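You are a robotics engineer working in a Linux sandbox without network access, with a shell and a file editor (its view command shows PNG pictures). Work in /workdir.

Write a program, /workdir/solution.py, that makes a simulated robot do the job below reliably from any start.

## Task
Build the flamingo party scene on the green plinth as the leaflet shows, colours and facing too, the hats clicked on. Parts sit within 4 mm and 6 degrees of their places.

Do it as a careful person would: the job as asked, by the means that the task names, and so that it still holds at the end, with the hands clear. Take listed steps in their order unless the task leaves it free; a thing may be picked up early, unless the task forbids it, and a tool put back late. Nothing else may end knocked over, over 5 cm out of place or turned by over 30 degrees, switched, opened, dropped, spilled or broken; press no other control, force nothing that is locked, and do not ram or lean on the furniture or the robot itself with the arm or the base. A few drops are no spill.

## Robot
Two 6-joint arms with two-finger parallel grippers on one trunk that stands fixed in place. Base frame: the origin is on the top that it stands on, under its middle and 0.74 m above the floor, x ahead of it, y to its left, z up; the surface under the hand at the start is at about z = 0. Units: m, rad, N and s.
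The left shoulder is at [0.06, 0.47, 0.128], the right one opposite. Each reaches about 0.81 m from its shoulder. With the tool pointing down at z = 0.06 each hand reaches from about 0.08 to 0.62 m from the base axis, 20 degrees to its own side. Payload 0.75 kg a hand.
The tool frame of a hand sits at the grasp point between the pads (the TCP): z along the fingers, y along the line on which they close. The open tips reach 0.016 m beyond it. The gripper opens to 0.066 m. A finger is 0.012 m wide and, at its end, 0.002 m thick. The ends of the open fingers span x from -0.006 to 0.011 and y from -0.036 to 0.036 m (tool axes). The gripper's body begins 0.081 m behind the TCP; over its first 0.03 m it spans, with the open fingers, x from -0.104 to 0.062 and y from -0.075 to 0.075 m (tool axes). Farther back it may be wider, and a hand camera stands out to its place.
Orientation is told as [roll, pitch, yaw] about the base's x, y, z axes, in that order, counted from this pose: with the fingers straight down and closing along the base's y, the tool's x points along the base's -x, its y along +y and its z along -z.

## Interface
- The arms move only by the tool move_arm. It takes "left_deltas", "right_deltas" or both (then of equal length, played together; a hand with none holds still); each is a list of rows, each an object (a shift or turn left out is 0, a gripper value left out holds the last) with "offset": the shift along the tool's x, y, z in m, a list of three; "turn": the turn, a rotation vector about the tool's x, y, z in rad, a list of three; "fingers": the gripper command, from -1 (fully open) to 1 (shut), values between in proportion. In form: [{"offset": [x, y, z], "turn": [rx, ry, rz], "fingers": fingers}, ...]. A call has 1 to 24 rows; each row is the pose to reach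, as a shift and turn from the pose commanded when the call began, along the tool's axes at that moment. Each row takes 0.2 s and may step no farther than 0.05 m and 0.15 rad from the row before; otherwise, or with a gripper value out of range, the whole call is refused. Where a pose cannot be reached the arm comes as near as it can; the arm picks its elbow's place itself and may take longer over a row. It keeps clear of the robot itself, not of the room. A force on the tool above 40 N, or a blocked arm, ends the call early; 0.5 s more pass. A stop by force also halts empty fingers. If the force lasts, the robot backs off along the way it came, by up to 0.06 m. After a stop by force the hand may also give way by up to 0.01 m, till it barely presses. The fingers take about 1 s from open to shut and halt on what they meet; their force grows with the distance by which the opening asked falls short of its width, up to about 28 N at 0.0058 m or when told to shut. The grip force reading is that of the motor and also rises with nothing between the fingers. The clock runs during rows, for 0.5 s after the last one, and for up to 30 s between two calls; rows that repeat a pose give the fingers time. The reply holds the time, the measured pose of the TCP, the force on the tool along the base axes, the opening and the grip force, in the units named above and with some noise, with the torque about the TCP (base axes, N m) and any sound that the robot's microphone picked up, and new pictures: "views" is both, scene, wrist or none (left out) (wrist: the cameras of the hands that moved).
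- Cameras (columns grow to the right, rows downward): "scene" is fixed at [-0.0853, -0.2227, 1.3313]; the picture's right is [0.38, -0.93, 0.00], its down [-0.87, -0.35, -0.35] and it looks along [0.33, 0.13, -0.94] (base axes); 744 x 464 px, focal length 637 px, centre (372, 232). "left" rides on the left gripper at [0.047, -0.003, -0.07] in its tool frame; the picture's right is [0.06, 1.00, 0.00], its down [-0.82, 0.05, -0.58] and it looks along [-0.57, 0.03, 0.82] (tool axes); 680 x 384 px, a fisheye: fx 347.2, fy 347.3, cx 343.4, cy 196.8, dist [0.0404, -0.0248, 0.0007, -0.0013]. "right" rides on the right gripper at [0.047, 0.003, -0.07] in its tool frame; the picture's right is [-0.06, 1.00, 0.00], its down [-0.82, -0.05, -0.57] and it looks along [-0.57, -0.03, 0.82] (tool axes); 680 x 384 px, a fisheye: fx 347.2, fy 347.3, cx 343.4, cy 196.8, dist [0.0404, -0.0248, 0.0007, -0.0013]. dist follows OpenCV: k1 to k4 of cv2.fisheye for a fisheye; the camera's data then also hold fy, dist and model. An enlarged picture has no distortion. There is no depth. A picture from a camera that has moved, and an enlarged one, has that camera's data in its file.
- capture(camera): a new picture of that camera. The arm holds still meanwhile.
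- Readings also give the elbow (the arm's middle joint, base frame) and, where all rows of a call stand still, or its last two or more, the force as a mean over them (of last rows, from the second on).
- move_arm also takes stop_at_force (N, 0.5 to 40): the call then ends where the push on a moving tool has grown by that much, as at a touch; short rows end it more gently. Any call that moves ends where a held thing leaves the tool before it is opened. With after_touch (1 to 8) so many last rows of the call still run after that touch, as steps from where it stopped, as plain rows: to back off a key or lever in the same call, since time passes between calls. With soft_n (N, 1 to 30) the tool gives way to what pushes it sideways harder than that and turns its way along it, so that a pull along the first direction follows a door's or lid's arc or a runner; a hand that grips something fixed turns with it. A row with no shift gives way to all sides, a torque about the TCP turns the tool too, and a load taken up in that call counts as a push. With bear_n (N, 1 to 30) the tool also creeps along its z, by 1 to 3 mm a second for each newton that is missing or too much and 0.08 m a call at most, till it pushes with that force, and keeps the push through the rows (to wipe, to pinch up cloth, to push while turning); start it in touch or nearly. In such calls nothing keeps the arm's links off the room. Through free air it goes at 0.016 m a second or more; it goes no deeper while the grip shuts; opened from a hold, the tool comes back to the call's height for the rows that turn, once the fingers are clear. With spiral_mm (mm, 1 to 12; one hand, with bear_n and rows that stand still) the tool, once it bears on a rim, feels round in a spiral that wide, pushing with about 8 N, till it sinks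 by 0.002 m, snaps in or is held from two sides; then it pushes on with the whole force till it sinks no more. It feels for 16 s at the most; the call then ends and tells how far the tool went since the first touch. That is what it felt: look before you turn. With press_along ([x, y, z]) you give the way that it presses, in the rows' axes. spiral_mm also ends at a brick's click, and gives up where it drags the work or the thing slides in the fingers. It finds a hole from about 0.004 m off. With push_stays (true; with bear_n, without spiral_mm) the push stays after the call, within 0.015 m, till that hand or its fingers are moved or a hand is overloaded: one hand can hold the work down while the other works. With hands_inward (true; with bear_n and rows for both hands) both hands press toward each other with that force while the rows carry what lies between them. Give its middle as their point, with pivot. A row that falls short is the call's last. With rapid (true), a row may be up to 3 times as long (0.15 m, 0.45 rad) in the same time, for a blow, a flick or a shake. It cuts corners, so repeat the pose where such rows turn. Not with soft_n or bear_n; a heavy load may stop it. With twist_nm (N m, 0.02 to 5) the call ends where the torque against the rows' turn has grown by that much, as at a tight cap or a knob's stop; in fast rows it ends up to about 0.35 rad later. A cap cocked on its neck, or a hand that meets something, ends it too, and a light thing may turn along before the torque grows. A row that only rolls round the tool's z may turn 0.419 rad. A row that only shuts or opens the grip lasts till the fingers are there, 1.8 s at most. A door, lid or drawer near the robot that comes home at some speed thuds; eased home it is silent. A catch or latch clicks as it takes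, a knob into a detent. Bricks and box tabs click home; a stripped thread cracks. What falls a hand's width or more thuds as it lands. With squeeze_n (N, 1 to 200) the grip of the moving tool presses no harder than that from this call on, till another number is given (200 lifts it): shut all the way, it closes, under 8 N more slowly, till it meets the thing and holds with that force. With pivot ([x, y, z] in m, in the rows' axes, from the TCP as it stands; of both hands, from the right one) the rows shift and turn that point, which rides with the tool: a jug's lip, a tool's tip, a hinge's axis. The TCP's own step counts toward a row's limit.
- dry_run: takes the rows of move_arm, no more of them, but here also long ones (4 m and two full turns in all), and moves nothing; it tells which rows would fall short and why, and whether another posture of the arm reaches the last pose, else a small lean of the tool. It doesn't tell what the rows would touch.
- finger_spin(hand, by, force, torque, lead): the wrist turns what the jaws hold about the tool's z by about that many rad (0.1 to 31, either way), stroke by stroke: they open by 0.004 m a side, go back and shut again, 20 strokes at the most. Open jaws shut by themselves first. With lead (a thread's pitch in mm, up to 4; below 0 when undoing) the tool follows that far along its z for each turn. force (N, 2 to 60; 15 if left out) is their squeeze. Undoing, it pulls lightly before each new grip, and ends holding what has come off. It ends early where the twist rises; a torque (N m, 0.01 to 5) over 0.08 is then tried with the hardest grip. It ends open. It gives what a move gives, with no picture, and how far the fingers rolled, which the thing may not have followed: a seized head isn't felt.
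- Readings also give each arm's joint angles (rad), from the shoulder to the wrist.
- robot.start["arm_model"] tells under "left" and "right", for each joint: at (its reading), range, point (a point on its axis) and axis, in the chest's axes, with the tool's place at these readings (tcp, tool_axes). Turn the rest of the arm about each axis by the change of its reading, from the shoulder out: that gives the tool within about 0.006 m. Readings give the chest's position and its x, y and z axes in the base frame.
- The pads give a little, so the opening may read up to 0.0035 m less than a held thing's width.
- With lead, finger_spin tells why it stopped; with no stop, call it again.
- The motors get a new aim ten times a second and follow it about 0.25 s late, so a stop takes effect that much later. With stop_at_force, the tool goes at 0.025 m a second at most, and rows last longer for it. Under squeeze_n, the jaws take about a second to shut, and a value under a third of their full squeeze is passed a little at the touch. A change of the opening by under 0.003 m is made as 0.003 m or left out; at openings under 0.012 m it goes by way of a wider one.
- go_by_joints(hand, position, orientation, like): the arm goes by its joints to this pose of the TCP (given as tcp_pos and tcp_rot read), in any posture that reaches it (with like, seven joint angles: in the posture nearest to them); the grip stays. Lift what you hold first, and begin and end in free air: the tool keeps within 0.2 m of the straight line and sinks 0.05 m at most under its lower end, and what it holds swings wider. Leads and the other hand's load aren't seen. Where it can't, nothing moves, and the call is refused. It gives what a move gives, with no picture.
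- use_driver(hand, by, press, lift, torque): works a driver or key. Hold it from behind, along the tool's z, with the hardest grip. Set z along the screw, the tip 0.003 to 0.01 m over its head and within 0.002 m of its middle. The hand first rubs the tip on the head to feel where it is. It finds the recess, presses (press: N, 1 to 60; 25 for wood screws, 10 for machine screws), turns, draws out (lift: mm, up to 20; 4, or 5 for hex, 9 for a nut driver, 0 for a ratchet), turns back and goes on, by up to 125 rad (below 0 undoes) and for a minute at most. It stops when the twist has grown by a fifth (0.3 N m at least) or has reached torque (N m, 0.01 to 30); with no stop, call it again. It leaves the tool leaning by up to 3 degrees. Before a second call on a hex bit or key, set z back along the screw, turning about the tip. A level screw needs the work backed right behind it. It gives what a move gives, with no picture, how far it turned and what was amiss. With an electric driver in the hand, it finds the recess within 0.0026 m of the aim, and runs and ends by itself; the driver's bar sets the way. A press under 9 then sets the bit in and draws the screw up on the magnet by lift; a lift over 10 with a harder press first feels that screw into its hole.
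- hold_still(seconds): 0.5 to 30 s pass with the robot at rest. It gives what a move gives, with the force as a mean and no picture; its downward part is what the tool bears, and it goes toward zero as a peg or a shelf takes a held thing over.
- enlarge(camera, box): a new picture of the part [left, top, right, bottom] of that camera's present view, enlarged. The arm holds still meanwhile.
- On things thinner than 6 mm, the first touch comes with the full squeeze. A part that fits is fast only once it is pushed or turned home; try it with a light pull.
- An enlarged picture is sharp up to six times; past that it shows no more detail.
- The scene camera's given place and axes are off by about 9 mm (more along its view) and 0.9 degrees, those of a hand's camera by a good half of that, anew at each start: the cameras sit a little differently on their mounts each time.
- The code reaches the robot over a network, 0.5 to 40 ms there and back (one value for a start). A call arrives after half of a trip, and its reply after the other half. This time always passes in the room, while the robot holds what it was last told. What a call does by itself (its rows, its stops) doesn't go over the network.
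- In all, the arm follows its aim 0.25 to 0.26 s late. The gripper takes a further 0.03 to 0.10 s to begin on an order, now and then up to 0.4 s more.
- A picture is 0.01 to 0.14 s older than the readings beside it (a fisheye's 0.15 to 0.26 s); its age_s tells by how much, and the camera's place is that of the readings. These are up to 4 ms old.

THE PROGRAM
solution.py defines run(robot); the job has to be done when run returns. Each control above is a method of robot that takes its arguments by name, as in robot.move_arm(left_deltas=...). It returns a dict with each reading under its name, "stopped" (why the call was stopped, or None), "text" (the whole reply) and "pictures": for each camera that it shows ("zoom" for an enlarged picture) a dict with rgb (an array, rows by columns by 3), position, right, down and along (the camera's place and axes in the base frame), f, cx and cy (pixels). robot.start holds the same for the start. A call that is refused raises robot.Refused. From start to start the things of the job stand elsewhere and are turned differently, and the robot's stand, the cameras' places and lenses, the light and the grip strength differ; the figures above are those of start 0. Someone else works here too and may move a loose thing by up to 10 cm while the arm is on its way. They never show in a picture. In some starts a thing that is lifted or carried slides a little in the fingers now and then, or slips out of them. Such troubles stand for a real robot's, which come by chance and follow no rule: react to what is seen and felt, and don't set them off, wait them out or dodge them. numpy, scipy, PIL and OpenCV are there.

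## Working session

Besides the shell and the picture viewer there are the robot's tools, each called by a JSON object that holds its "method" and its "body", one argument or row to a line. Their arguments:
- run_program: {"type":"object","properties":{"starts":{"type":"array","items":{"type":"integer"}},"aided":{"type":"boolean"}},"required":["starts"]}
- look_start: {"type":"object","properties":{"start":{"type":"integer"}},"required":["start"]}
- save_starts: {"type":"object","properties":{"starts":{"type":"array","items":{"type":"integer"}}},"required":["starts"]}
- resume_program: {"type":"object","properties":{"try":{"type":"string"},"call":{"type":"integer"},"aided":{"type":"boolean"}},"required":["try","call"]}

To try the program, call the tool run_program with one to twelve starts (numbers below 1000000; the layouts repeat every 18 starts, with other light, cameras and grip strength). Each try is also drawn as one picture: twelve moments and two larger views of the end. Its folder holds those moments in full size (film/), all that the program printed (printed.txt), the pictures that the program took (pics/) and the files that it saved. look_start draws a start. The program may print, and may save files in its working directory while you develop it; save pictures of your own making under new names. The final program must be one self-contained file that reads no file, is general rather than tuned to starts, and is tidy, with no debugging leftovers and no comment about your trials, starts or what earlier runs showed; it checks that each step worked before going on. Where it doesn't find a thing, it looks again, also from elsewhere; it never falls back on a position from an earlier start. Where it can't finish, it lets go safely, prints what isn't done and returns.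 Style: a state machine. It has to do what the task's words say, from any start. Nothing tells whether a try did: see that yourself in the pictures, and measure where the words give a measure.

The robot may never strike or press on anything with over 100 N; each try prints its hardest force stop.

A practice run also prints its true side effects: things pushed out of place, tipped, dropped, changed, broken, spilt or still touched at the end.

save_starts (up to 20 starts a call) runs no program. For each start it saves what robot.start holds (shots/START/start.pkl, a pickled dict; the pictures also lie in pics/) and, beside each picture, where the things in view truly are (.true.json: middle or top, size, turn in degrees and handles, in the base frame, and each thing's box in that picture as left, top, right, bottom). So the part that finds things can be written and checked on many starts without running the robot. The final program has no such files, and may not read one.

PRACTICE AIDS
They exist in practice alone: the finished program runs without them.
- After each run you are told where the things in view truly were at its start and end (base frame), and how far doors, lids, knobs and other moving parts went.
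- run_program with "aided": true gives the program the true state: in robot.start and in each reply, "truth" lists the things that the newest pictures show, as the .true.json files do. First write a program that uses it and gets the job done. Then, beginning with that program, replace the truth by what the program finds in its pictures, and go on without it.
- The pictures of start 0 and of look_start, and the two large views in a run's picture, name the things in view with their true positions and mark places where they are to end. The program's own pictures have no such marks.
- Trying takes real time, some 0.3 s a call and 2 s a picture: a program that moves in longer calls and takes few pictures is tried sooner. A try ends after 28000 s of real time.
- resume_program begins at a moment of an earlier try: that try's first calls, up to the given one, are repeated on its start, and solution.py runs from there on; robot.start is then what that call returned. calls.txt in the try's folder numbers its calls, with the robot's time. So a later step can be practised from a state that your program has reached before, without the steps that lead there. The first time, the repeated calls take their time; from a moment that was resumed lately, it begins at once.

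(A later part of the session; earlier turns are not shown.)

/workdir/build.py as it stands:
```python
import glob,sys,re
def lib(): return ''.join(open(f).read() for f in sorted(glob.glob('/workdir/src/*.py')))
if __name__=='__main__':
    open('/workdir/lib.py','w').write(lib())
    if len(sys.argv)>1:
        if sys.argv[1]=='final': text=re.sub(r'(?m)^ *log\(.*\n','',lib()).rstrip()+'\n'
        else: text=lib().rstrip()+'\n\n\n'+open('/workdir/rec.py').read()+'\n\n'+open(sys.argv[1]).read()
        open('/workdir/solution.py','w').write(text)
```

```bash
cd /workdir && cat src/g_seeing.py; sed -n 1,120p src/h_scene.py
```

```text
# ------------------------------------------------------------- seeing the parts

def outline(shape, T, view, spacing):
    """Points on the shape's outline in the view, the way that it runs there, and their pieces."""
    corners = apply(T, shape.corners)
    pixels = view.project(corners).astype("f4")
    hulls = [cv2.convexHull(flat, returnPoints=False)[:, 0] + start
             for flat, start in zip(np.split(pixels, shape.starts), np.r_[0, shape.starts])]
    a, b = np.concatenate(hulls), np.concatenate([np.roll(hull, -1) for hull in hulls])
    owner = np.repeat(np.arange(len(hulls)), [len(hull) for hull in hulls])
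    lengths = norm(pixels[b] - pixels[a], axis=1) + 1e-6
    normals = (pixels[b] - pixels[a])[:, ::-1] * [1, -1] / lengths[:, None]
    ends = np.cumsum(lengths)
    stations = np.arange(0, ends[-1], max(spacing, ends[-1] / 400))
    edge = np.searchsorted(ends, stations)
    share = ((ends[edge] - stations) / lengths[edge])[:, None]
    points = share * corners[a[edge]] + (1 - share) * corners[b[edge]]
    beside = share * pixels[a[edge]] + (1 - share) * pixels[b[edge]] + 1.5 * normals[edge]
    beyond = beside @ normals.T - np.sum(pixels[a] * normals, 1)
    free = (np.maximum.reduceat(beyond, np.flatnonzero(np.diff(owner, prepend=-1)), axis=1) > 0).all(1)
    return points[free], unit(corners[b] - corners[a])[edge[free]], owner[edge[free]]


def find_edges(part, T, view, obstacles, reach):
    """Looks across the outline for the part's edges. Gives the outline's points, the normals of the
    planes of sight through them, how far along these the edges lie, how clear they are, and the count."""
    size = view.pixel_size(apply(T, part.shape.heart)[0])
    points, tangents, owner = outline(part.shape, T, view, max(1.2 * MM / size, 2.5))
    wanted = np.array([bit(part.paint(p.paint)) if p.paint else 0 for p in part.shape.pieces])[owner]
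    rays = unit(points - view.eye)
    planes = unit(np.cross(tangents, rays))
    keep = (wanted > 0) & view.sees(points - 3 * MM * rays, obstacles)
    points, tangents, planes, wanted = points[keep], tangents[keep], planes[keep], wanted[keep]
    pixels, normals = image_normals(view, points, tangents, planes)
    scale = np.sum((view.project(points + 1e-4 * planes) - pixels) * normals, 1) / 1e-4
    reach = int(np.clip(np.ceil(reach / size), 2, 30))
    steps, colours = scan_lines(view, pixels, normals, reach)
    slope = 2 * norm(ndimage.gaussian_filter1d(colours, 1.5, axis=1, order=1), axis=2)
    painted = paints_of(colours) & wanted[:, None] > 0
    within, without = np.roll(painted, 3, 1) | np.roll(painted, 5, 1), np.roll(painted, -4, 1)
    score = np.sqrt(slope) * within * np.where(without, 0.25, 1) * np.exp(-0.5 * (steps / reach) ** 2)
    score *= (slope >= np.roll(slope, 1, 1)) & (slope >= np.roll(slope, -1, 1)) & (slope > 4)
    shift, i, _ = strongest(steps, slope, score)
    n = np.arange(len(i))
    good = score[n, i] > np.where(wanted & (bit("stick") | bit("pale")), 0.3, 1.5)
    clarity = np.where(without[n, i], np.minimum(slope[n, i] / 20, 1), 1)
    return points[good], planes[good], (shift / scale)[good], clarity[good], len(points)


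@dataclass
class Fit:
    T: np.ndarray
    support: float      # the share of the outline that lies on edges
    shifts: np.ndarray  # how far off the part appears in each view


def fit_outline(part, T, views, obstacles, reaches=(5, 3, 1.5), slack=(6 * MM, 0.15)):
    """Moves the part till its outline lies on the views' edges. Each view may be off by its play."""
    prior = np.diag(np.repeat(slack, 3) ** -2.0)
    moved_by, view_shifts = np.zeros(6), np.zeros((len(views), 3))
    for reach in reaches:
        pivot = apply(T, part.shape.heart)[0]
        found = [find_edges(part, shifted(T, shift), view, obstacles, reach * MM)
                 for view, shift in zip(views, view_shifts)]
        which = np.repeat(np.arange(len(views)), [len(f[0]) for f in found])
        points, planes, distances, clarity = (np.concatenate([f[k] for f in found]) for k in range(4))
        noise = np.array([0.15 * MM + 0.5 * view.pixel_size(pivot) for view in views])[which]
        J = np.zeros((len(points), len(views) + 2, 3))
        J[:, 0], J[:, 1] = planes, np.cross(points - pivot, planes)
        J[np.arange(len(points)), which + 2] = planes
        J = J.reshape(len(points), 3 * len(views) + 6)
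        stiffness = block_diag(prior, *(np.eye(3) / view.play ** 2 for view in views))
        now, step = np.r_[moved_by, view_shifts.ravel()], np.zeros(J.shape[1])
        for leniency in (0.5, 0.25, 0.12, 0.06, 0.0):
            spread = noise + leniency * reach * MM
            weights = 0.3 * clarity / (noise ** 2 * (1 + ((distances - J @ step) / spread) ** 2) ** 2)
            information = (J.T * weights) @ J + stiffness
            step = np.linalg.solve(information, J.T @ (weights * distances) - stiffness @ now)
        if part.shape.turns == 0:
            step[3:6] -= T[:3, 2] * (T[:3, 2] @ step[3:6])
        T = pose(pivot) @ from_twist(step[:6]) @ pose(-pivot) @ T
        moved_by, view_shifts = moved_by + step[:6], view_shifts + step[6:].reshape(-1, 3)
    on_edges = clarity @ (np.abs(distances - J @ step) < 2 * noise)
    return Fit(T, on_edges / (10 + sum(f[4] for f in found)), view_shifts)


def fit_in_hand(part, tool, views, obstacles):
    """Fits a held part. If it isn't where it was taken, it may have slid or swung between the fingers."""
    best = fit_outline(part, part.T, views, obstacles, (7, 5, 3, 1.5, 0.7))
    pads = tool @ pose(8 * MM * Z)
    for swing, slide in itertools.product((0, 0.15, -0.15, 0.3, -0.3, 0.5, -0.5), (0, 7 * MM, 14 * MM, 22 * MM)):
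        if best.support > 0.6:
            break
        T = shifted(pads @ turn(1, swing) @ inv(pads) @ part.T, -slide * Z)
        fit = fit_outline(part, T, views, obstacles, (7, 5, 3, 1.5, 0.7))
        best = fit if fit.support > best.support + 0.02 else best
    return best


def likeness(part, poses, views, obstacles):
    """For each pose, the share of the part's marks that show their paint."""
    shape = part.shape
    points, normals = apply(poses, shape.mark_points), shape.mark_normals @ np.swapaxes(poses[..., :3, :3], -1, -2)
    wanted = np.array([bit(part.paint(mark[2])) for mark in shape.marks])
    hits, looks = 0.5, 1.0
    for view in views:
        facing = np.sum(normals * unit(view.eye - points), -1)
        shown = ((facing > 0.35) | (facing == 0)) & view.sees(points, obstacles)
        hits = hits + (shown & (view.lookup(points, view.paints) & wanted > 0)).sum(-1)
        looks = looks + shown.sum(-1)
    return hits / looks


def find_spots(colour, views, obstacles):
    """The middles of thick things of the colour, the thickest first."""
    points, depths = [np.zeros((0, 3))], []
    for view in views:
        ribbon = int(view.lens["f"] / (34 if colour in ("teal", "blue") else 70)) | 1
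        mask = cv2.medianBlur((view.paints & bit(colour) > 0).astype("u1"), 3)
        mask = cv2.morphologyEx(mask, cv2.MORPH_CLOSE, np.ones((ribbon, ribbon)))
        cv2.drawContours(mask, cv2.findContours(mask, cv2.RETR_EXTERNAL, cv2.CHAIN_APPROX_SIMPLE)[0], -1, 1, -1)
        depth = cv2.GaussianBlur(cv2.distanceTransform(mask, cv2.DIST_L2, 3), (5, 5), 0)
        depths.append(depth)
        peaks = ((depth > 2) & (depth == cv2.dilate(depth, np.ones((15, 15))))).astype("u1")
        for pixel in cv2.connectedComponentsWithStats(peaks)[3][1:]:
            line = view.at_height(pixel, np.arange(0.004, 0.135, 0.002)[:, None])
            radius = depth[int(pixel[1]), int(pixel[0])] * view.pixel_size(line)
            points.append(line[(radius > 2.5 * MM) & (radius < 16 * MM) & (norm(line - view.eye, axis=1) < 0.6)])
    points = np.concatenate(points)
    points = points[gaps(obstacles, points) > 1 * MM]

    def thickness(places):
        total, seen, count = 0.0, 0, 0.5
        for view, depth in zip(views, depths):
            shown = view.covers(places) & (norm(places - view.eye, axis=-1) < 0.55)
            radius = np.minimum(view.lookup(places, depth) * view.pixel_size(places), 11 * MM) * shown
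            total, seen, count = total + radius, seen + (radius > 1.5 * MM), count + shown
        return total / count * (seen >= 2)

    spots, scores = [], thickness(points)
    nudges = np.stack(combinations(*[np.arange(-4, 5, 2) * MM] * 3), -1)
    while len(spots) < 22 and scores.max(initial=0) > 1.8 * MM:
        start = points[scores.argmax()]
        around = thickness(start + nudges)
        weights = np.maximum(around - 0.85 * around.max(), 0)
        spots.append(start + weights @ nudges / weights.sum())
        scores[norm(points - start, axis=1) < 19 * MM] = 0
    return spots


def resting_poses(shape, spot):
    """The ways that a part may stand or lie with its heart at the spot."""
    if shape.turns == 0:
        yaw, lean = combinations(np.arange(0, 360, 5 if shape.height > 0.05 else 15), (60, 72, 82, 92, 103))
        yaw, lean = np.r_[0, yaw], np.r_[0, lean]
    else:
        yaw, lean = combinations(np.arange(0, 360, 10), (0, 180, 90) if shape.turns == 4 else (0, 90, -90, 65, -65))
    return pose(spot) @ turn(2, yaw * DEG) @ turn(1, lean * DEG) @ pose(-shape.heart)


def tumbled_poses(part, spot, views, obstacles):
    """Likely poses of a fallen part at the spot, bred from turns drawn at random."""
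    poses = pose(spot, Rotation.from_quat(RANDOM.normal(size=(3000, 4))).as_matrix())
    foot = pose(-part.shape.heart)
    for spread in (0.2, 0.1, 0.05):
        best = poses[np.argsort(-likeness(part, poses @ foot, views, obstacles))[:50]]
        nudges = RANDOM.normal(0, spread * np.repeat([0.025, 1], 3), (15, len(best), 6))
        poses = np.concatenate([best, *(best @ from_twist(twists) for twists in nudges)])
    return poses @ foot


def shows_text(T, views):
    """Whether the backdrop's front, at the pose T, has the lettering on it."""
    y, z = combinations(np.arange(-34, 35), np.arange(137, 157))
    patch = apply(T, np.c_[0 * y - 2, y, z] * MM)
    facing = [view for view in views if view.covers(patch).all()]
    if not facing:
        return True
    view = max(facing, key=lambda v: abs(unit(v.eye - patch[0]) @ T[:3, 0]) / v.pixel_size(patch[0]))
    dark, usual = np.percentile(view.sample(view.project(patch))[:, 1], (4, 70))
    return (dark < 0.82 * usual) == ((view.eye - patch[0]) @ T[:3, 0] < 0)


# ---------------------------------------------------------------- the scene

MAT_TOP, RACK_TOP, CLUTTER_TOP = 6 * MM, 22 * MM, 75 * MM


def votes(views, points, *paints):
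    """How many views cover each point, and how many of them show each of the paints there."""
    counts = np.zeros((1 + len(paints),) + points.shape[:-1], "u1")
    for view in views:
        shown = view.covers(points) & (norm(points - view.eye, axis=-1) < 0.5)
        bits = view.lookup(points, view.paints)
        counts += np.array([shown] + [shown & (bits & paint > 0) for paint in paints])
    return counts


def blocks(mask, cell, corner, top, least_area, trim=1):
    """Boxes that stand on the table under the mask's large patches."""
    mask = cv2.morphologyEx(mask.astype("u1"), cv2.MORPH_CLOSE, np.ones((3, 3)))
    mask = cv2.morphologyEx(mask, cv2.MORPH_OPEN, np.ones((11, 11)))
    found = [np.zeros((0, 16))]
    for contour in cv2.findContours(mask, cv2.RETR_EXTERNAL, cv2.CHAIN_APPROX_NONE)[0]:
        if cv2.contourArea(contour) * cell ** 2 > least_area:
            points = contour[:, 0, ::-1] * cell + corner
            angle = cv2.minAreaRect(points.astype("f4"))[2] * DEG
            low, high = np.percentile(points @ turn(2, angle)[:2, :2], (trim, 100 - trim), axis=0)
            T = turn(2, angle) @ pose(np.r_[(low + high) / 2, top / 2])
            found.append(box(T, np.r_[high - low + cell, top] / 2))
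    return np.vstack(found)


def match_top(views, near, half, paints, openings=()):
    """The level pose near the given one in which the edges of an oblong top with those openings fit
    the paints in the views. It is the given pose itself unless another is clearly better."""
    steps = np.linspace(-1, 1, 281) * (max(half) + 0.13)
    grid = np.dstack(np.meshgrid(steps, steps, 0))
    seen, painted = votes(views, apply(near, grid), paints).astype("f4")
    trials = []
    for angle in np.arange(-32, 33) * 1.25 * DEG:
        x, y, _ = np.moveaxis(apply(turn(2, -angle), grid), -1, 0)
        top = (np.abs(x) < half[0]) & (np.abs(y) < half[1])
        for u, v, length, width in openings:
            top &= (np.abs(x - u) > length) | (np.abs(y - v) > width)
        pattern = cv2.GaussianBlur(top.astype("f4"), None, 1) - 0.9 * cv2.GaussianBlur(top.astype("f4"), None, 3)
        match = cv2.filter2D(2 * painted - seen, -1, pattern, borderType=cv2.BORDER_CONSTANT).ravel()
        shifts = grid.reshape(-1, 3)
        stays = norm(shifts, axis=1) + abs(angle) * max(half) < 8 * MM
        trials.append((match.max(), near @ pose(shifts[match.argmax()]) @ turn(2, angle)))
        trials.append((1.04 * match[stays].max(initial=0), near))
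    return max(trials, key=lambda trial: trial[0])[1]


def find_leaflet(views, plinth):
    """The leaning plane behind the plinth in which the views agree on the leaflet's green drawings."""
    across, up = combinations(np.arange(-0.3, 0.3, 0.008), np.arange(0.03, 0.36, 0.008))
    sheet = np.c_[0 * up, across, up]
    views = [view for view in views if view.T[:3, 2] @ plinth[:3, 0] > 0.1]

    def plane(foot, lean):
        return plinth @ pose((foot, 0, -PLINTH_TOP)) @ turn(1, lean)

    def agreement(place):
        seen, green = votes(views, apply(plane(*place), sheet), bit("green")).astype(float)
        return np.sum(green * (green - 1)) / (np.sum(green * (seen - 1)) + 100)

    best = max(itertools.product(np.arange(0.14, 0.32, 0.02), np.arange(0.1, 0.6, 0.15)), key=agreement)
    for step in (0.01, 0.005):
        best = max((np.add(best, (i * step, j * step * 8)) for i in (-1, 0, 1) for j in (-1, 0, 1)), key=agreement)
    seen, green = votes(views, apply(plane(*best), sheet), bit("green"))
    drawn = across[(green > 1) & (green > 0.5 * seen)]
    left, right = (drawn.max() + 0.05, drawn.min() - 0.05) if len(drawn) > 50 else (0.3, -0.3)
    return box(plane(*best) @ pose((0.05, (left + right) / 2, 0.2)), (0.052, (left - right) / 2, 0.22))


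class Scene:
    """What is known about the table: the plinth, the furniture and the parts."""

    def __init__(self, plinth, views):
        self.plinth, self.parts = plinth, kit()
        cell, corner = 2.5 * MM, np.array([0.08, -0.5])
        x, y = np.meshgrid(np.arange(0.08, 0.6, cell), np.arange(-0.5, 0.5, cell), indexing="ij")
        self.leaflet = find_leaflet(views, plinth)
        table = np.dstack([x, y, 0 * x])
        in_front = (table - self.leaflet[0, :3]) @ self.leaflet[0, 3:12:3] < -0.055
        seen, dark, white = votes(views, table + MAT_TOP * Z, bit("dark"), bit("white"))
        self.mat = blocks((seen > 0) & (white < 0.5 * seen) & (dark > white) & in_front, cell, corner, MAT_TOP, 0.04)
        seen, wood, ground = votes(views, table + RACK_TOP * Z, bit("wood"), bit("dark") | bit("green"))
        self.racks = blocks((wood > 0.3 * seen) & (ground < 0.15 * seen) & (wood > 1), cell, corner, RACK_TOP, 0.008, 9)
        seen, cloth = votes(views, table + 0.04 * Z, bit("yellow") | bit("blue") | bit("teal"))
        clutter = blocks(cloth > 0.4 * seen, cell, corner, CLUTTER_TOP, 0.004)
        clutter[:, 12:14] += 0.006
        room = [box(pose((1.72, 0, 0)), (1, 2, 2)), capsule(0 * Z, 1.3 * Z, 0.055)]
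        room += [box(pose((0, y, 0)), (2, 1, 2)) for y in (-1.63, 1.63)]
        room += [box(pose(foot * [1, 1, 0]), (0.1, 0.1, 0.03)) for foot in SHOULDERS.values()]
        self.surroundings, self.studs = np.vstack([self.leaflet, clutter, *room]), np.zeros((0, 16))

    @property
    def floors(self):
        slab = box(self.plinth @ pose(-PLINTH_TOP / 2 * Z), (*PLINTH_HALF, PLINTH_TOP / 2))
        return np.vstack([box(pose(-0.1 * Z), (2, 2, 0.1)), self.mat, self.racks, slab])

    @property
    def furniture(self):
        return np.r_[self.floors, self.surroundings, self.studs]

    def find_studs(self, views):
        """The small wooden studs that stand on the mat."""
        for mat in self.mat:
            x, y = np.meshgrid(*(np.arange(0.02 - half, half - 0.02, 1.5 * MM) for half in mat[12:14]), indexing="ij")
            points = apply(box_pose(mat), np.dstack([x, y, 0 * x + 7 * MM]))
            seen, wood = votes(views, points, bit("wood"))
            clear = gaps(np.r_[self.floors[2:], self.things()], points) > 8 * MM
            labels, count = ndimage.label((wood > 0.4 * seen) & (wood > 1) & clear)
            for stud in (points[labels == k + 1] for k in range(count)):
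                if 6 < len(stud) < 30 and np.ptp(stud, axis=0).max() < 9 * MM:
                    ends = stud.mean(0) + np.outer((-4, 3), MM * Z)
                    self.studs = np.r_[self.studs, capsule(*ends, 2 * MM)]

    def things(self, *without):
        """The parts that are known to be somewhere, as obstacles."""
        return np.vstack([np.zeros((0, 16))] + [moved(part.T, part.shape.boxes) for part in self.parts
```

```bash
cd /workdir && cat > exp/probe5.py <<'E'
def main(robot):
    print(robot.start['text'][:900])
    for side in ('left', 'right'):
        r = robot.capture(camera=side)
        for t in r.get('truth', []):
            if 'flamingo' in str(t) and side == 'left':
                print(t)
        r = robot.enlarge(camera=side, box=[150, 0, 534, 384])
E
python3 build.py exp/probe5.py && tail -15 solution.py
```

```text
def run(robot):
    np.set_printoptions(precision=2,suppress=True,linewidth=200)
    try: main(Rec(robot))
    except Exception: log(traceback.format_exc()); print(traceback.format_exc()[-600:])
    finally: pickle.dump(LOG,open('log.pkl','wb'))


def main(robot):
    print(robot.start['text'][:900])
    for side in ('left', 'right'):
        r = robot.capture(camera=side)
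        for t in r.get('truth', []):
            if 'flamingo' in str(t) and side == 'left':
                print(t)
        r = robot.enlarge(camera=side, box=[150, 0, 534, 384])
```

{"method": "resume_program", "body": {
  "try": "049_start139",
  "call": 467,
  "aided": true
}}

```text
start 139: the program ran to its end; ended at 822 s after 4 calls; force stops 0; side effects: fs orange bird is still touched; picture: runs/050_start139/film.png
truly, at the start (base frame, m): flamingo figure middle [0.377, 0.23, 0.067], turned -90.0 degrees; flamingo figure middle [0.377, 0.15, 0.061], turned -90.0 degrees; balloon bunch middle [0.327, 0.23, 0.03], turned -90.0 degrees; balloon bunch middle [0.327, 0.15, 0.03], turned -90.0 degrees; balloon bunch middle [0.277, 0.19, 0.03], turned -90.0 degrees; backdrop middle [0.427, 0.19, 0.091], turned -90.0 degrees; tall balloon middle [0.377, -0.346, 0.065], turned -90.0 degrees; tall balloon middle [0.418, -0.224, 0.065], turned -90.0 degrees; short balloon middle [0.332, -0.305, 0.045], turned -90.0 degrees; short balloon middle [0.313, -0.289, 0.029], turned -162.0 degrees; tall balloon middle [0.416, -0.304, 0.065], turned -90.0 degrees; tall balloon middle [0.378, -0.264, 0.065], turned -90.0 degrees; short balloon middle [0.45, -0.174, 0.011], turned -111.0 degrees; short balloon middle [0.428, -0.121, 0.013], turned 28.0 degrees; toy present middle [0.243, -0.452, 0.014], turned 163.0 degrees; toy present middle [0.176, -0.073, 0.02], turned 19.0 degrees
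truly, at the end (base frame, m): flamingo figure middle [0.377, 0.23, 0.067], turned -90.0 degrees; flamingo figure middle [0.274, -0.078, 0.065], turned 90.0 degrees; balloon bunch middle [0.216, 0.018, 0.034], turned -91.0 degrees; balloon bunch middle [0.244, -0.044, 0.034], turned -90.0 degrees; balloon bunch middle [0.216, -0.107, 0.034], turned -91.0 degrees; backdrop middle [0.427, 0.19, 0.091], turned -90.0 degrees; tall balloon middle [0.375, -0.347, 0.065], turned -90.0 degrees; tall balloon middle [0.419, -0.222, 0.065], turned -90.0 degrees; short balloon middle [0.262, 0.037, 0.049], turned -46.0 degrees; short balloon middle [0.237, 0.064, 0.049], turned -51.0 degrees; tall balloon middle [0.415, -0.303, 0.065], turned -90.0 degrees; tall balloon middle [0.379, -0.263, 0.065], turned -90.0 degrees; short balloon middle [0.26, -0.127, 0.049], turned 79.0 degrees; short balloon middle [0.237, -0.153, 0.049], turned 88.0 degrees; toy present middle [0.216, -0.028, 0.026], turned -90.0 degrees; toy present middle [0.216, -0.062, 0.026], turned 2.0 degrees
t: 822.1
left_tcp_pos: [0.2769, -0.0557, 0.0834]
left_tcp_rot: [0.04, 0.555, 1.632]
left_ft_force: [-1.8, 4.5, 4.8]
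left_moment: [-0.13, -0.14, 0.06]
left_grip_width: 0.0031
left_grasp_force: 30.7
left_joint angles: [1.091, 0.496, 0.0, 1.454, 0.387, 0.728, 2.48]
left_elbow: [0.1501, 0.2969, 0.3641]
right_tcp_pos: [0.1906, -0.1376, 0.1151]
right_tcp_rot: [0.031, -0.649, 0.451]
right_ft_force: [0.5, 3.8, -1.2]
right_moment: [-0.12, -0.01, -0.07]
right_grip_width: 0.066
right_grasp_force: 0.0
right_joint angles: [1.48, -0.126, 0.0, 2.257, -0.789, 0.784, 1.531]
right_elbow: [0.062, -0.4489, 0.433]
left joints allow a turn about the tool's z of: [5.411, -0.524]
chest position: [0.0, 0.0001, 0.1279]
chest axes: [[1.0, 0.0, 0.0001], [0.0, 1.0, 0.0], [-0.0001, 0.0, 1.0]]
{'name': 'flamingo figure', 'centre': [0.377, 0.23, 0.067], 'size': [0.058, 0.004, 0.118], 'yaw': -90.0, 'tilt': 0, 'foot_top_z': [0.008, 0.126]}
{'name': 'flamingo figure', 'centre': [0.274, -0.078, 0.065], 'size': [0.051, 0.004, 0.106], 'yaw': 90.0, 'tilt': 0, 'foot_top_z': [0.012, 0.118]}
```

```bash
cd /workdir && ls runs/050_start139/pics; python3 - <<'E'
import cv2,glob,numpy as np
fs=sorted(glob.glob('runs/050_start139/pics/*zoom*.png'))+['runs/049_start139/pics/'+f for f in __import__('os').listdir('runs/049_start139/pics') if f.startswith('521') and f.endswith('png')]
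print(fs)
ims=[cv2.resize(cv2.imread(f)[::-1,::-1],(640,640)) for f in fs]
cv2.imwrite('viz/a.png',np.hstack(ims))
E
cat src/i_planning.py
```

```text
519_left.json
519_left.png
520_zoom.json
520_zoom.png
521_right.json
521_right.png
522_zoom.json
522_zoom.png
['runs/050_start139/pics/520_zoom.png', 'runs/050_start139/pics/522_zoom.png', 'runs/049_start139/pics/521_zoom.png']
# ---------------------------------------------------------------- planning

FREE = 14 * MM      # the room that a hand keeps in transit
LIFT = 20 * MM      # how far a part goes straight up from where it is taken
FOREARM_RADII = np.array([80, 50, 50, 50, 50]) * MM
DETOURS = np.array([(0, 0, 40), (0, 0, 90), (0, 0, 160), (-60, 0, 50), (0, 60, 30), (0, -60, 30)]) * MM


@dataclass
class Hand:
    """An arm with its fingers so far open, carrying balls (in the tool frame) past obstacles."""
    arm: Arm
    obstacles: np.ndarray
    opening: float = OPEN
    load: np.ndarray = None

    def gaps(self, q, horizon=0.025):
        """The room around each ball of the hand and the forearm; none where the joints can't go."""
        q = np.atleast_2d(q)
        balls = hand_balls(round(self.opening, 3))
        room = np.full((len(q), len(balls) + 6), -1.0)
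        able = self.arm.can_take(q)
        elbow, wrist, tool = forward(self.arm.side, q[able])
        centres = apply(self.arm.base @ tool, balls[:, :3])
        forearm = np.linspace(elbow, wrist, 6, axis=1)[:, :5]
        shoulder, radii = SHOULDERS[self.arm.side], balls[:, 3]
        own = np.c_[off_line(centres[:, -25:-4], wrist[:, None], elbow[:, None]) - radii[-25:-4] - 0.04,
                    off_line(centres[:, ::3], shoulder * [1, 1, 0], shoulder * [1, 1, 0.9]) - radii[::3] - 0.108,
                    off_line(centres[:, -25:], shoulder, elbow[:, None]) - radii[-25:] - 0.066]
        others = gaps(self.arm.other.boxes(), centres, balls[:, 3] + 0.012, horizon)
        room[able] = np.c_[np.minimum(gaps(self.obstacles, centres, balls[:, 3], horizon), others),
                           gaps(np.r_[self.obstacles, self.arm.other.boxes()], forearm, FOREARM_RADII, horizon),
                           np.where(own.min(1, initial=1) > 0, horizon, -1)]
        return room

    def load_gaps(self, q, obstacles):
        if self.load is None:
            return np.full(len(q), 1.0)
        return gaps(obstacles, apply(self.arm.tool_at(q), self.load[:, :3]), self.load[:, 3]).min(1)

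    def room(self, q):
        q = np.atleast_2d(q)
        return np.minimum(self.gaps(q).min(1), self.load_gaps(q, np.r_[self.obstacles, self.arm.other.boxes()]))

    def way_out(self, T, rise=0.0):
        """Joint angles from the tool pose straight up by the rise, then straight on into free air."""
        ways, distances = [], np.arange(0, 0.22, 0.008)
        homeward = unit((SHOULDERS[self.arm.side] - T[:3, 3]) * [1, 1, 0])
        for direction in (Z, -T[:3, 2], unit(Z - T[:3, 2]), unit(Z + homeward)):
            shifts = np.outer(np.minimum(distances, rise), Z) + np.outer(np.maximum(distances - rise, 0), direction)
            q = self.arm.joints_for(shifted(T, shifts))
            room, load = self.gaps(q), self.load_gaps(q, self.obstacles)
            hand, fingers = room.min(1), room[:, :FINGER_BALLS].min(1)
            rising = distances <= rise
            excused = np.clip(2 * MM - load[rising][-1], 0, 0.012)      # a part may lie in an obstacle's padding
            tight = np.minimum(hand, np.where(rising, 1, load + excused))
            smooth = np.abs(np.diff(q, axis=0, prepend=q[:1])).max(1) < 0.2
            reached = np.logical_and.accumulate(smooth & (tight > np.clip(hand[0], -0.01, 2 * MM) - 1 * MM))
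            free = reached & (np.minimum(fingers, load) > FREE + 3 * MM) & (distances > 0.03)
            cost = np.cumsum(np.exp(-tight.clip(0) / (4 * MM)) + 0.03) + 500 * (FREE + 3 * MM - hand).clip(0)
            ways += [(cost[end], q[:end + 1]) for end in np.flatnonzero(free)]
        return min(ways, key=lambda way: way[0])[1] if ways else None

    def retreat(self, rise):
        """The way out from where the hand is; failing that, a short one straight up."""
        way = self.way_out(self.arm.tool, rise)
        if way is None:
            way = self.arm.joints_for(shifted(self.arm.tool, np.outer(np.arange(0, 0.041, 0.008), Z)))
            way = way[joint_room(way - self.arm.offsets) > -0.05]
        return way

    def passable(self, a, b):
        """Whether the straight way in joint space is free. From an end that is a little tight, the room must grow."""
        count = 3 + int(np.abs(b - a) @ [0.7, 0.7, 0.5, 0.25, 0.3, 0.12] / 0.014)
        room = self.room(np.linspace(a, b, count))
        first, last = np.where(room > -FREE, room, 0)[[0, -1]]
        growth = 1.5 * MM * np.arange(count) - 2 * MM
        return (room > np.minimum(first + growth, last + growth[::-1]).clip(None, FREE))[1:-1].all()

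    def route(self, start, goal):
        """Corners of a free path in joint space, found by lazy search among likely and random stops."""
        if self.passable(start, goal):
            return [goal]
        ends = np.array([start, goal])
        detours = self.arm.joints_for(shifted(self.arm.tool_at(ends), DETOURS[:, None]))
        stops = np.vstack([*detours, rest_joints(self.arm),
                           *(q + [0, -back, 0, 0, 0, 0] for q in (start, goal, ends.mean(0)) for back in (0.25, 0.6))])
        nodes, verdicts = ends, {(0, 1): False}
        for _ in range(7):
            nodes = np.r_[nodes, stops[self.room(stops) > FREE]]
            lengths = (np.abs(nodes[:, None] - nodes) * [3, 3, 2, 1, 1, 1]).max(-1) + 0.3
            for _ in range(40):
                for edge in (edge for edge, good in verdicts.items() if not good):
                    lengths[edge] = lengths[edge[::-1]] = np.inf
                before = dijkstra(lengths, indices=1, return_predecessors=True)[1]
                path = [0]
                while before[path[-1]] >= 0:
                    path.append(before[path[-1]])
                if path[-1] != 1:
                    break
                for edge in map(tuple, np.sort(np.c_[path[:-1], path[1:]])):
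                    if edge not in verdicts:
                        verdicts[edge] = self.passable(*nodes[list(edge)])
                    if not verdicts[edge]:
                        break
                else:
                    return list(nodes[path[1:]])
            stops = np.r_[nodes[RANDOM.integers(len(nodes), size=12)] + RANDOM.normal(0, 0.25, (12, 6)),
                          np.repeat(ends, 5, 0) + RANDOM.normal(0, 0.12, (10, 6))]
        return None

    def go(self, goal, *then, hold=1):
        route = self.route(self.arm.q, goal)
        if route is None:
            raise Setback(f"the {self.arm.side} arm found no free path")
        self.arm.follow(*route, *then, hold=hold)


def rest_joints(arm):
    return arm.joints_for(pose(SHOULDERS[arm.side] * [1, 0.9, 0] + [0.17, 0, 0.3], FINGERS_DOWN))


def viewpoints(arm, obstacles, sights, screens, elevations, distances, shunned):
    """The routes to two places from which the hand's camera sees the sights past the screens, from
    different sides and, if it can, away from the shunned places."""
    azimuth, elevation, distance, roll = combinations(np.arange(0, 360, 15) * DEG, np.array(elevations) * DEG,
                                                      distances, (0, -0.7, 0.7))
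    q = arm.sighting(sights.mean(0), azimuth, elevation, distance, roll)
    able = np.flatnonzero(joint_room(q - arm.offsets) > 0.05)
    hand = Hand(arm, obstacles)
    able = able[hand.room(q[able]) > FREE + 4 * MM]
    able = able[Hand(arm, obstacles, OPEN / 4).room(q[able]) > FREE]     # nothing stands between the fingers
    q, rays = q[able], heading(azimuth, -elevation)[able]
    eyes = (arm.tool_at(q) @ arm.mount)[:, None, :3, 3]
    shown = 1 - hidden(np.r_[screens, arm.other.boxes()], eyes, sights + 3 * MM * unit(eyes - sights)).mean(1)
    cost = (6 * (1 - shown) + 4 * distance[able] + 0.3 * np.abs(roll[able]) + np.where(shown < 0.3, 50, 0)
            + 1.5 * np.exp(-(norm(eyes - np.reshape(shunned, (-1, 3)), axis=-1) / 0.05) ** 2).sum(1)
            + 1.5 * np.abs(elevation[able] - elevations[0] * DEG) + 0.3 * np.exp(-joint_room(q) / 0.2))
    crossing = norm(np.cross(rays[:, None], rays), axis=-1)
    travel = 0.25 * np.abs(q[:, None] - q).max(-1)
    pairs = cost[:, None] + cost + travel + 0.12 * np.abs(q - arm.q).max(-1)[:, None] + 1.2 / (crossing + 0.05)
    for _ in range(6):
        if not len(q) or pairs.min() > 40:
            break
        i, j = np.unravel_index(pairs.argmin(), pairs.shape)
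        first = hand.route(arm.q, q[i])
        second = first and hand.route(q[i], q[j])
        if second:
            return first, second
        alike = np.abs(q - q[j if first else i]).max(1) < 0.25
        pairs[alike], pairs[:, alike] = np.inf, np.inf
    raise Setback(f"the {arm.side} hand found nowhere to look from")


@dataclass
class Grip:
    arm: Arm
    G: np.ndarray       # the tool's pose in the part's frame
    width: float
    opening: float
    cost: float = 0.0
    least_room: float = 0.0
    setbacks: float = 0.0

    def hand(self, obstacles, shape=None):
        """The hand with open fingers, or with the part between them."""
        if shape is None:
            return Hand(self.arm, obstacles, self.opening)
        return Hand(self.arm, obstacles, self.width, np.c_[apply(inv(self.G), shape.balls[:, :3]), shape.balls[:, 3]])

    def works_at(self, T, shape, obstacles, rise=LIFT):
        """Whether the hand can come and go at the part's pose T, both with the part and without it."""
        empty, loaded = self.hand(np.r_[obstacles, moved(T, shape.boxes)]), self.hand(obstacles, shape)
        return (loaded.gaps(self.arm.joints_for(T @ self.G)).min() > self.least_room - 1.5 * MM
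                and empty.way_out(T @ self.G) is not None and loaded.way_out(T @ self.G, rise) is not None)

    def easiest(self, poses, obstacles, least_room=0.0):
        """Those of the part's poses that the hand can reach, the easiest first."""
        effort = strain(self.hand(obstacles), poses @ self.G, least_room)
        return poses[effort.argsort()[:np.isfinite(effort).sum()]]


def strain(hand, T, least_room=0.0):
    """How awkward each tool pose is; infinite where the hand can't be."""
    q = hand.arm.joints_for(T.reshape(-1, 4, 4))
    room = hand.gaps(q, 0.016)
    spare = np.where(hand_balls(OPEN)[:, 2] > 0, 1.5 * MM, 4 * MM)
    cost = (0.4 * np.exp(-room[:, :len(spare)].clip(0) / spare).sum(1) + 2 * np.exp(-joint_room(q).clip(0) / 0.12)
            + 0.6 * (1 + T[..., 2, 2].ravel()) + 0.15 * np.abs(q[:, 5]) + 1.5 * np.exp((0.45 - q[:, 2]) / 0.3))
    tightest = room.min(1)
    return np.where(tightest > least_room, cost - tightest.clip(None, 0) / MM, np.inf).reshape(T.shape[:-2])


def seated_poses(goal, shape):
    turns = shape.turns or 24
    return goal @ turn(2, np.arange(turns) * 2 * np.pi / turns)


def nearest_turn(goal, shape, T):
    poses = seated_poses(goal, shape)
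    return poses[(poses[:, :3, 0] @ T[:3, 0]).argmax()]


def grips(arm, shape, T, obstacles, goal=None, skew=0, spare=7, least_room=0.0):
    """The ways to hold a part that lies at T; given a goal, only those that can seat it there.
    The fingers come with so many mm to spare, turned askew by so many degrees."""
    found, tilts = [], np.arange(-160, 161, 10) if goal is None else np.arange(-110, 111, 10)
    for spot, width, spin, penalty in shape.holds:
        if skew and (spin is not None or width < 10):
            continue
        spins = np.arange(0, 360, 15) if spin is None else np.array([spin, spin + 180])
        width, tips = width * MM, (13, 10, 8, 6, 4.5, 3) if width > 10 else (13, 7, 4, 2.5)
        spin, tilt, tip = np.meshgrid(spins * DEG, tilts * DEG, np.array(tips) * MM, indexing="ij")
        hold = pose(np.r_[0, spot] * MM) @ turn(2, spin)
        reach = pose(axes=FINGERS_DOWN) @ pose((tip - 16 * MM)[..., None] * Z - 2.5 * MM * X)
        G = hold @ turn(0, skew * DEG) @ turn(1, tilt) @ reach
        opening = width + (spare + abs(skew) / 15) * MM
        balls = hand_balls(round(opening if skew else width, 3))
        fits = gaps(shape.boxes, apply(G[0], balls[:, :3]), balls[:, 3], 0.002).min(-1) > -1 * MM
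        level = np.abs((T @ G)[..., 2, 1])
        usable = fits & (level < min(level.min() + 0.3, 0.6)) & ((T @ G)[..., 2, 2] < 0.1)
        hand = Hand(arm, obstacles, opening)
        cost = np.full(spin.shape, np.inf)
        cost[usable] = strain(hand, T @ G[usable], least_room)
        cost += 2 * level + 0.25 * (13 - tip / MM) + penalty
        if goal is not None:
            wanted = np.isfinite(cost).any(0)
            seating = seated_poses(goal, shape)[:, None, None] @ G[:1 + (shape.turns == 1), wanted]
            stretched = joint_room(arm.joints_for(shifted(seating, shape.height * Z))) < 0
            cost[:, wanted] += np.min(strain(hand, seating) + stretched, 0)
        elif shape.turns == 1:
            cost += 4 * (G[..., 2, 2] > -0.45)      # such a grip can't stand the part on its foot
        elif shape.turns == 0:
            cost += 4 * (np.abs(np.sin(tilt)) < 0.6)    # such a grip can't lay the part down
        found += [Grip(arm, G[i], width, opening, cost[i], least_room) for i in zip(*np.nonzero(np.isfinite(cost)))]
    return found


def workable_grips(scene, part, arms, obstacles, **options):
    """The grips that the hand can reach and leave, the best first. After setbacks, others get their turn."""
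    T = scene.grounded(part)
    found = [grip for arm in arms for grip in grips(arm, part.shape, T, obstacles, **options)]
    found.sort(key=lambda grip: grip.cost + RANDOM.normal(0, 0.25 * part.setbacks))
    return (grip for grip in found[:40] if grip.works_at(T, part.shape, obstacles))


def direct_grip(scene, part, arms, obstacles, **options):
    """The best grip that takes the part from where it is to its seat, or None."""
    seats = seated_poses(scene.goal(part), part.shape)
    return next((grip for grip in workable_grips(scene, part, arms, obstacles, goal=seats[0], **options)
                 for seat in grip.easiest(seats, obstacles)[:2]
                 if grip.works_at(seat, part.shape, obstacles, part.shape.depth + LIFT)), None)


def laid_down(shape, G):
    """The part's turn when it rests on the table, under the hand that holds it; on its foot if it can."""
    if shape.turns == 0:
        level = np.cross(G[:3, 1], Z)
        level *= np.copysign(1, level @ G[:3, 2])
        down = heading(np.arctan2(level[1], level[0]), (13 if shape.kind == "hat" else -7) * DEG)
    elif shape.turns == 1 and G[2, 2] < -0.3 and abs(G[0, 2]) < 0.7:
        down = -Z
    else:
        down = np.sign(G[:3, 2]) * (np.arange(3) == np.abs(G[:3, 2]).argmax())
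    return pose(axes=FINGERS_DOWN @ frame(down, G[:3, 0]).T)


def easiest_places(scene, part, grip):
    """For each way to turn the held part, the roomy place on the bare table that the hand reaches best."""
    T = laid_down(part.shape, grip.G) @ pose(-part.shape.heart)
    x, y = combinations(np.arange(0.12, 0.31, 0.04), np.arange(-0.32, 0.33, 0.04))
    low = apply(T, part.shape.corners)[:, 2].min()
    others = np.r_[scene.surroundings, scene.things(part)]
    for yaw in np.arange(0, 360, 30) * DEG:
        places = shifted(turn(2, yaw) @ T, np.c_[x, y, 0 * x - low])
        balls = apply(places, part.shape.balls[:, :3])
        places = places[gaps(np.r_[scene.floors[1:], others], balls, part.shape.balls[:, 3]).min(1) > 0.025]
        room = gaps(others, places[:, :3, 3], horizon=0.1)
        effort = strain(grip.hand(scene.obstacles(part)), places @ grip.G) - 30 * room
        if np.isfinite(effort).any():
            yield effort.min(), places[effort.argmin()]


def better_place(scene, part, grip, arms):
    """Where to put the part down with this grip so that it is easy to take to its seat; or None."""
    obstacles, trials = scene.obstacles(part), []
    for effort, place in easiest_places(scene, part, grip):
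        later = [g.cost for arm in arms for g in grips(arm, part.shape, place, obstacles, scene.goal(part))]
        trials.append((min(later, default=50) + 0.3 * effort, place))
    places = (place for _, place in sorted(trials, key=lambda trial: trial[0]))
    return next((place for place in places if grip.works_at(place, part.shape, obstacles)), None)


def best_grip(scene, part, arms):
    """A grip that leads to the seat, else one with a place to put the part down better. Where room is short,
    the fingers open less widely, and at last they use up the padding of the hand and the obstacles."""
    obstacles = scene.obstacles(part)
    for spare, least_room in ((7, 0), (4, 0), (4, -2 * MM), (3, -4 * MM)):
        if grip := direct_grip(scene, part, arms, obstacles, spare=spare, least_room=least_room):
            return grip, None
        for skew in (0, 25, -25, 45, -45, 60, -60):
            found = workable_grips(scene, part, arms, obstacles, skew=skew, spare=spare, least_room=least_room)
            for grip in itertools.islice(found, 2):
                place = better_place(scene, part, grip, arms)
                if place is not None:
                    return grip, place
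    raise Setback(f"there is no way to take hold of the {part}")
```

View /workdir/viz/a.png

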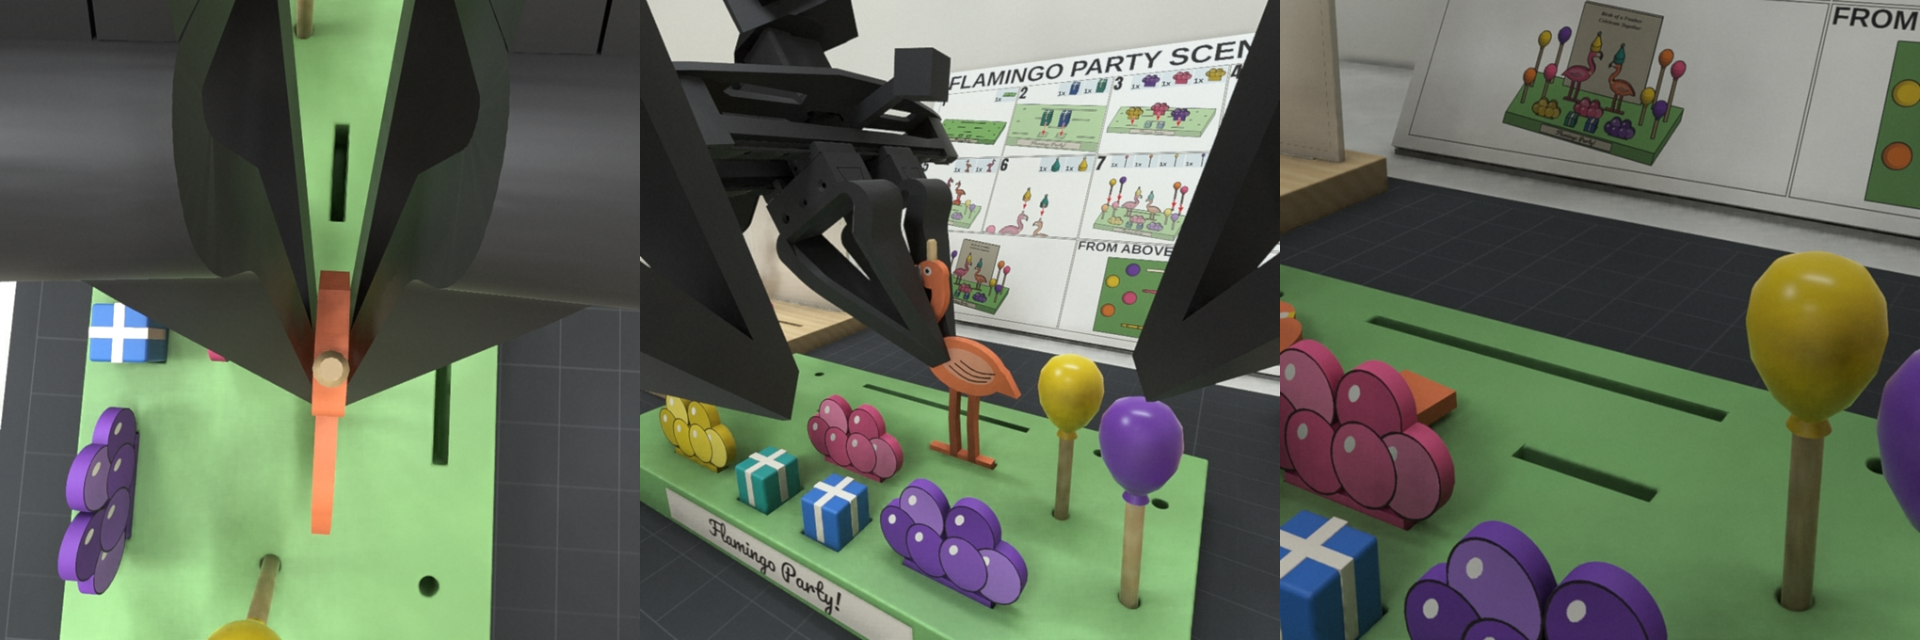

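```bash
cd /workdir && cat > exp/probe5.py <<'E'
def main(robot):
    print(robot.start['text'][:900])
    for side in ('left', 'right'):
        r = robot.enlarge(camera=side, box=[150, 0, 534, 384])
        for t in r.get('truth', []):
            if 'flamingo' in str(t) and side == 'left':
                print(t)
    for k in range(3):
        r = robot.hold_still(seconds=0.5)
        print(r['t'], r['left_grip_width'], r['left_grasp_force'])
E
python3 build.py exp/probe5.py
```

```text
(no output)
```

{"method": "resume_program", "body": {
  "try": "049_start139",
  "call": 469,
  "aided": true
}}

```text
start 139: the program ran to its end; ended at 828 s after 5 calls; force stops 0; side effects: none; picture: runs/051_start139/film.png
truly, at the start (base frame, m): flamingo figure middle [0.377, 0.23, 0.067], turned -90.0 degrees; flamingo figure middle [0.377, 0.15, 0.061], turned -90.0 degrees; balloon bunch middle [0.327, 0.23, 0.03], turned -90.0 degrees; balloon bunch middle [0.327, 0.15, 0.03], turned -90.0 degrees; balloon bunch middle [0.277, 0.19, 0.03], turned -90.0 degrees; backdrop middle [0.427, 0.19, 0.091], turned -90.0 degrees; tall balloon middle [0.377, -0.346, 0.065], turned -90.0 degrees; tall balloon middle [0.418, -0.224, 0.065], turned -90.0 degrees; short balloon middle [0.332, -0.305, 0.045], turned -90.0 degrees; short balloon middle [0.313, -0.289, 0.029], turned -162.0 degrees; tall balloon middle [0.416, -0.304, 0.065], turned -90.0 degrees; tall balloon middle [0.378, -0.264, 0.065], turned -90.0 degrees; short balloon middle [0.45, -0.174, 0.011], turned -111.0 degrees; short balloon middle [0.428, -0.121, 0.013], turned 28.0 degrees; toy present middle [0.243, -0.452, 0.014], turned 163.0 degrees; toy present middle [0.176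, -0.073, 0.02], turned 19.0 degrees
truly, at the end (base frame, m): flamingo figure middle [0.377, 0.23, 0.067], turned -90.0 degrees; flamingo figure middle [0.276, -0.079, 0.065], turned 90.0 degrees; balloon bunch middle [0.216, 0.018, 0.034], turned -91.0 degrees; balloon bunch middle [0.244, -0.044, 0.034], turned -90.0 degrees; balloon bunch middle [0.216, -0.107, 0.034], turned -91.0 degrees; backdrop middle [0.427, 0.19, 0.091], turned -90.0 degrees; tall balloon middle [0.375, -0.347, 0.065], turned -90.0 degrees; tall balloon middle [0.419, -0.222, 0.065], turned -90.0 degrees; short balloon middle [0.262, 0.037, 0.049], turned -46.0 degrees; short balloon middle [0.237, 0.064, 0.049], turned -51.0 degrees; tall balloon middle [0.415, -0.303, 0.065], turned -90.0 degrees; tall balloon middle [0.379, -0.263, 0.065], turned -90.0 degrees; short balloon middle [0.26, -0.127, 0.049], turned 79.0 degrees; short balloon middle [0.237, -0.153, 0.049], turned 88.0 degrees; toy present middle [0.216, -0.028, 0.026], turned -90.0 degrees; toy present middle [0.216, -0.062, 0.026], turned 2.0 degrees
t: 824.5
left_tcp_pos: [0.2769, -0.0553, 0.0834]
left_tcp_rot: [0.037, 0.553, 1.627]
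left_ft_force: [0.4, 0.3, -2.9]
left_mean force: [1.82, -3.04, -1.01]
left_moment: [-0.28, -0.12, 0.08]
left_grip_width: 0.011
left_grasp_force: 0.1
left_joint angles: [1.091, 0.494, 0.0, 1.454, 0.382, 0.73, 2.48]
left_elbow: [0.15, 0.2969, 0.3642]
right_tcp_pos: [0.1906, -0.1375, 0.1151]
right_tcp_rot: [0.031, -0.649, 0.45]
right_ft_force: [-0.6, 3.4, -1.2]
right_mean force: [0.46, 4.0, -1.2]
right_moment: [-0.07, -0.02, -0.09]
right_grip_width: 0.066
right_grasp_force: 0.1
right_joint angles: [1.48, -0.127, 0.0, 2.257, -0.789, 0.784, 1.531]
right_elbow: [0.0619, -0.4491, 0.4329]
left joints allow a turn about the tool's z of: [5.411, -0.524]
chest position: [0.0, 0.0001, 0.1279]
chest axes: [[1.0, 0.0, 0.0], [0.0, 1.0, 0.0], [0.0, 0.0, 1.0]]
{'name': 'flamingo figure', 'centre': [0.377, 0.23, 0.067], 'size': [0.058, 0.004, 0.118], 'yaw': -90.0, 'tilt': 0, 'foot_top_z': [0.008, 0.126]}
{'name': 'flamingo figure', 'centre': [0.276, -0.079, 0.065], 'size': [0.051, 0.004, 0.106], 'yaw': 90.0, 'tilt': 3, 'foot_top_z': [0.012, 0.118]}
825.5 0.011 0.0
826.5 0.011 0.0
827.5 0.011 0.1
```

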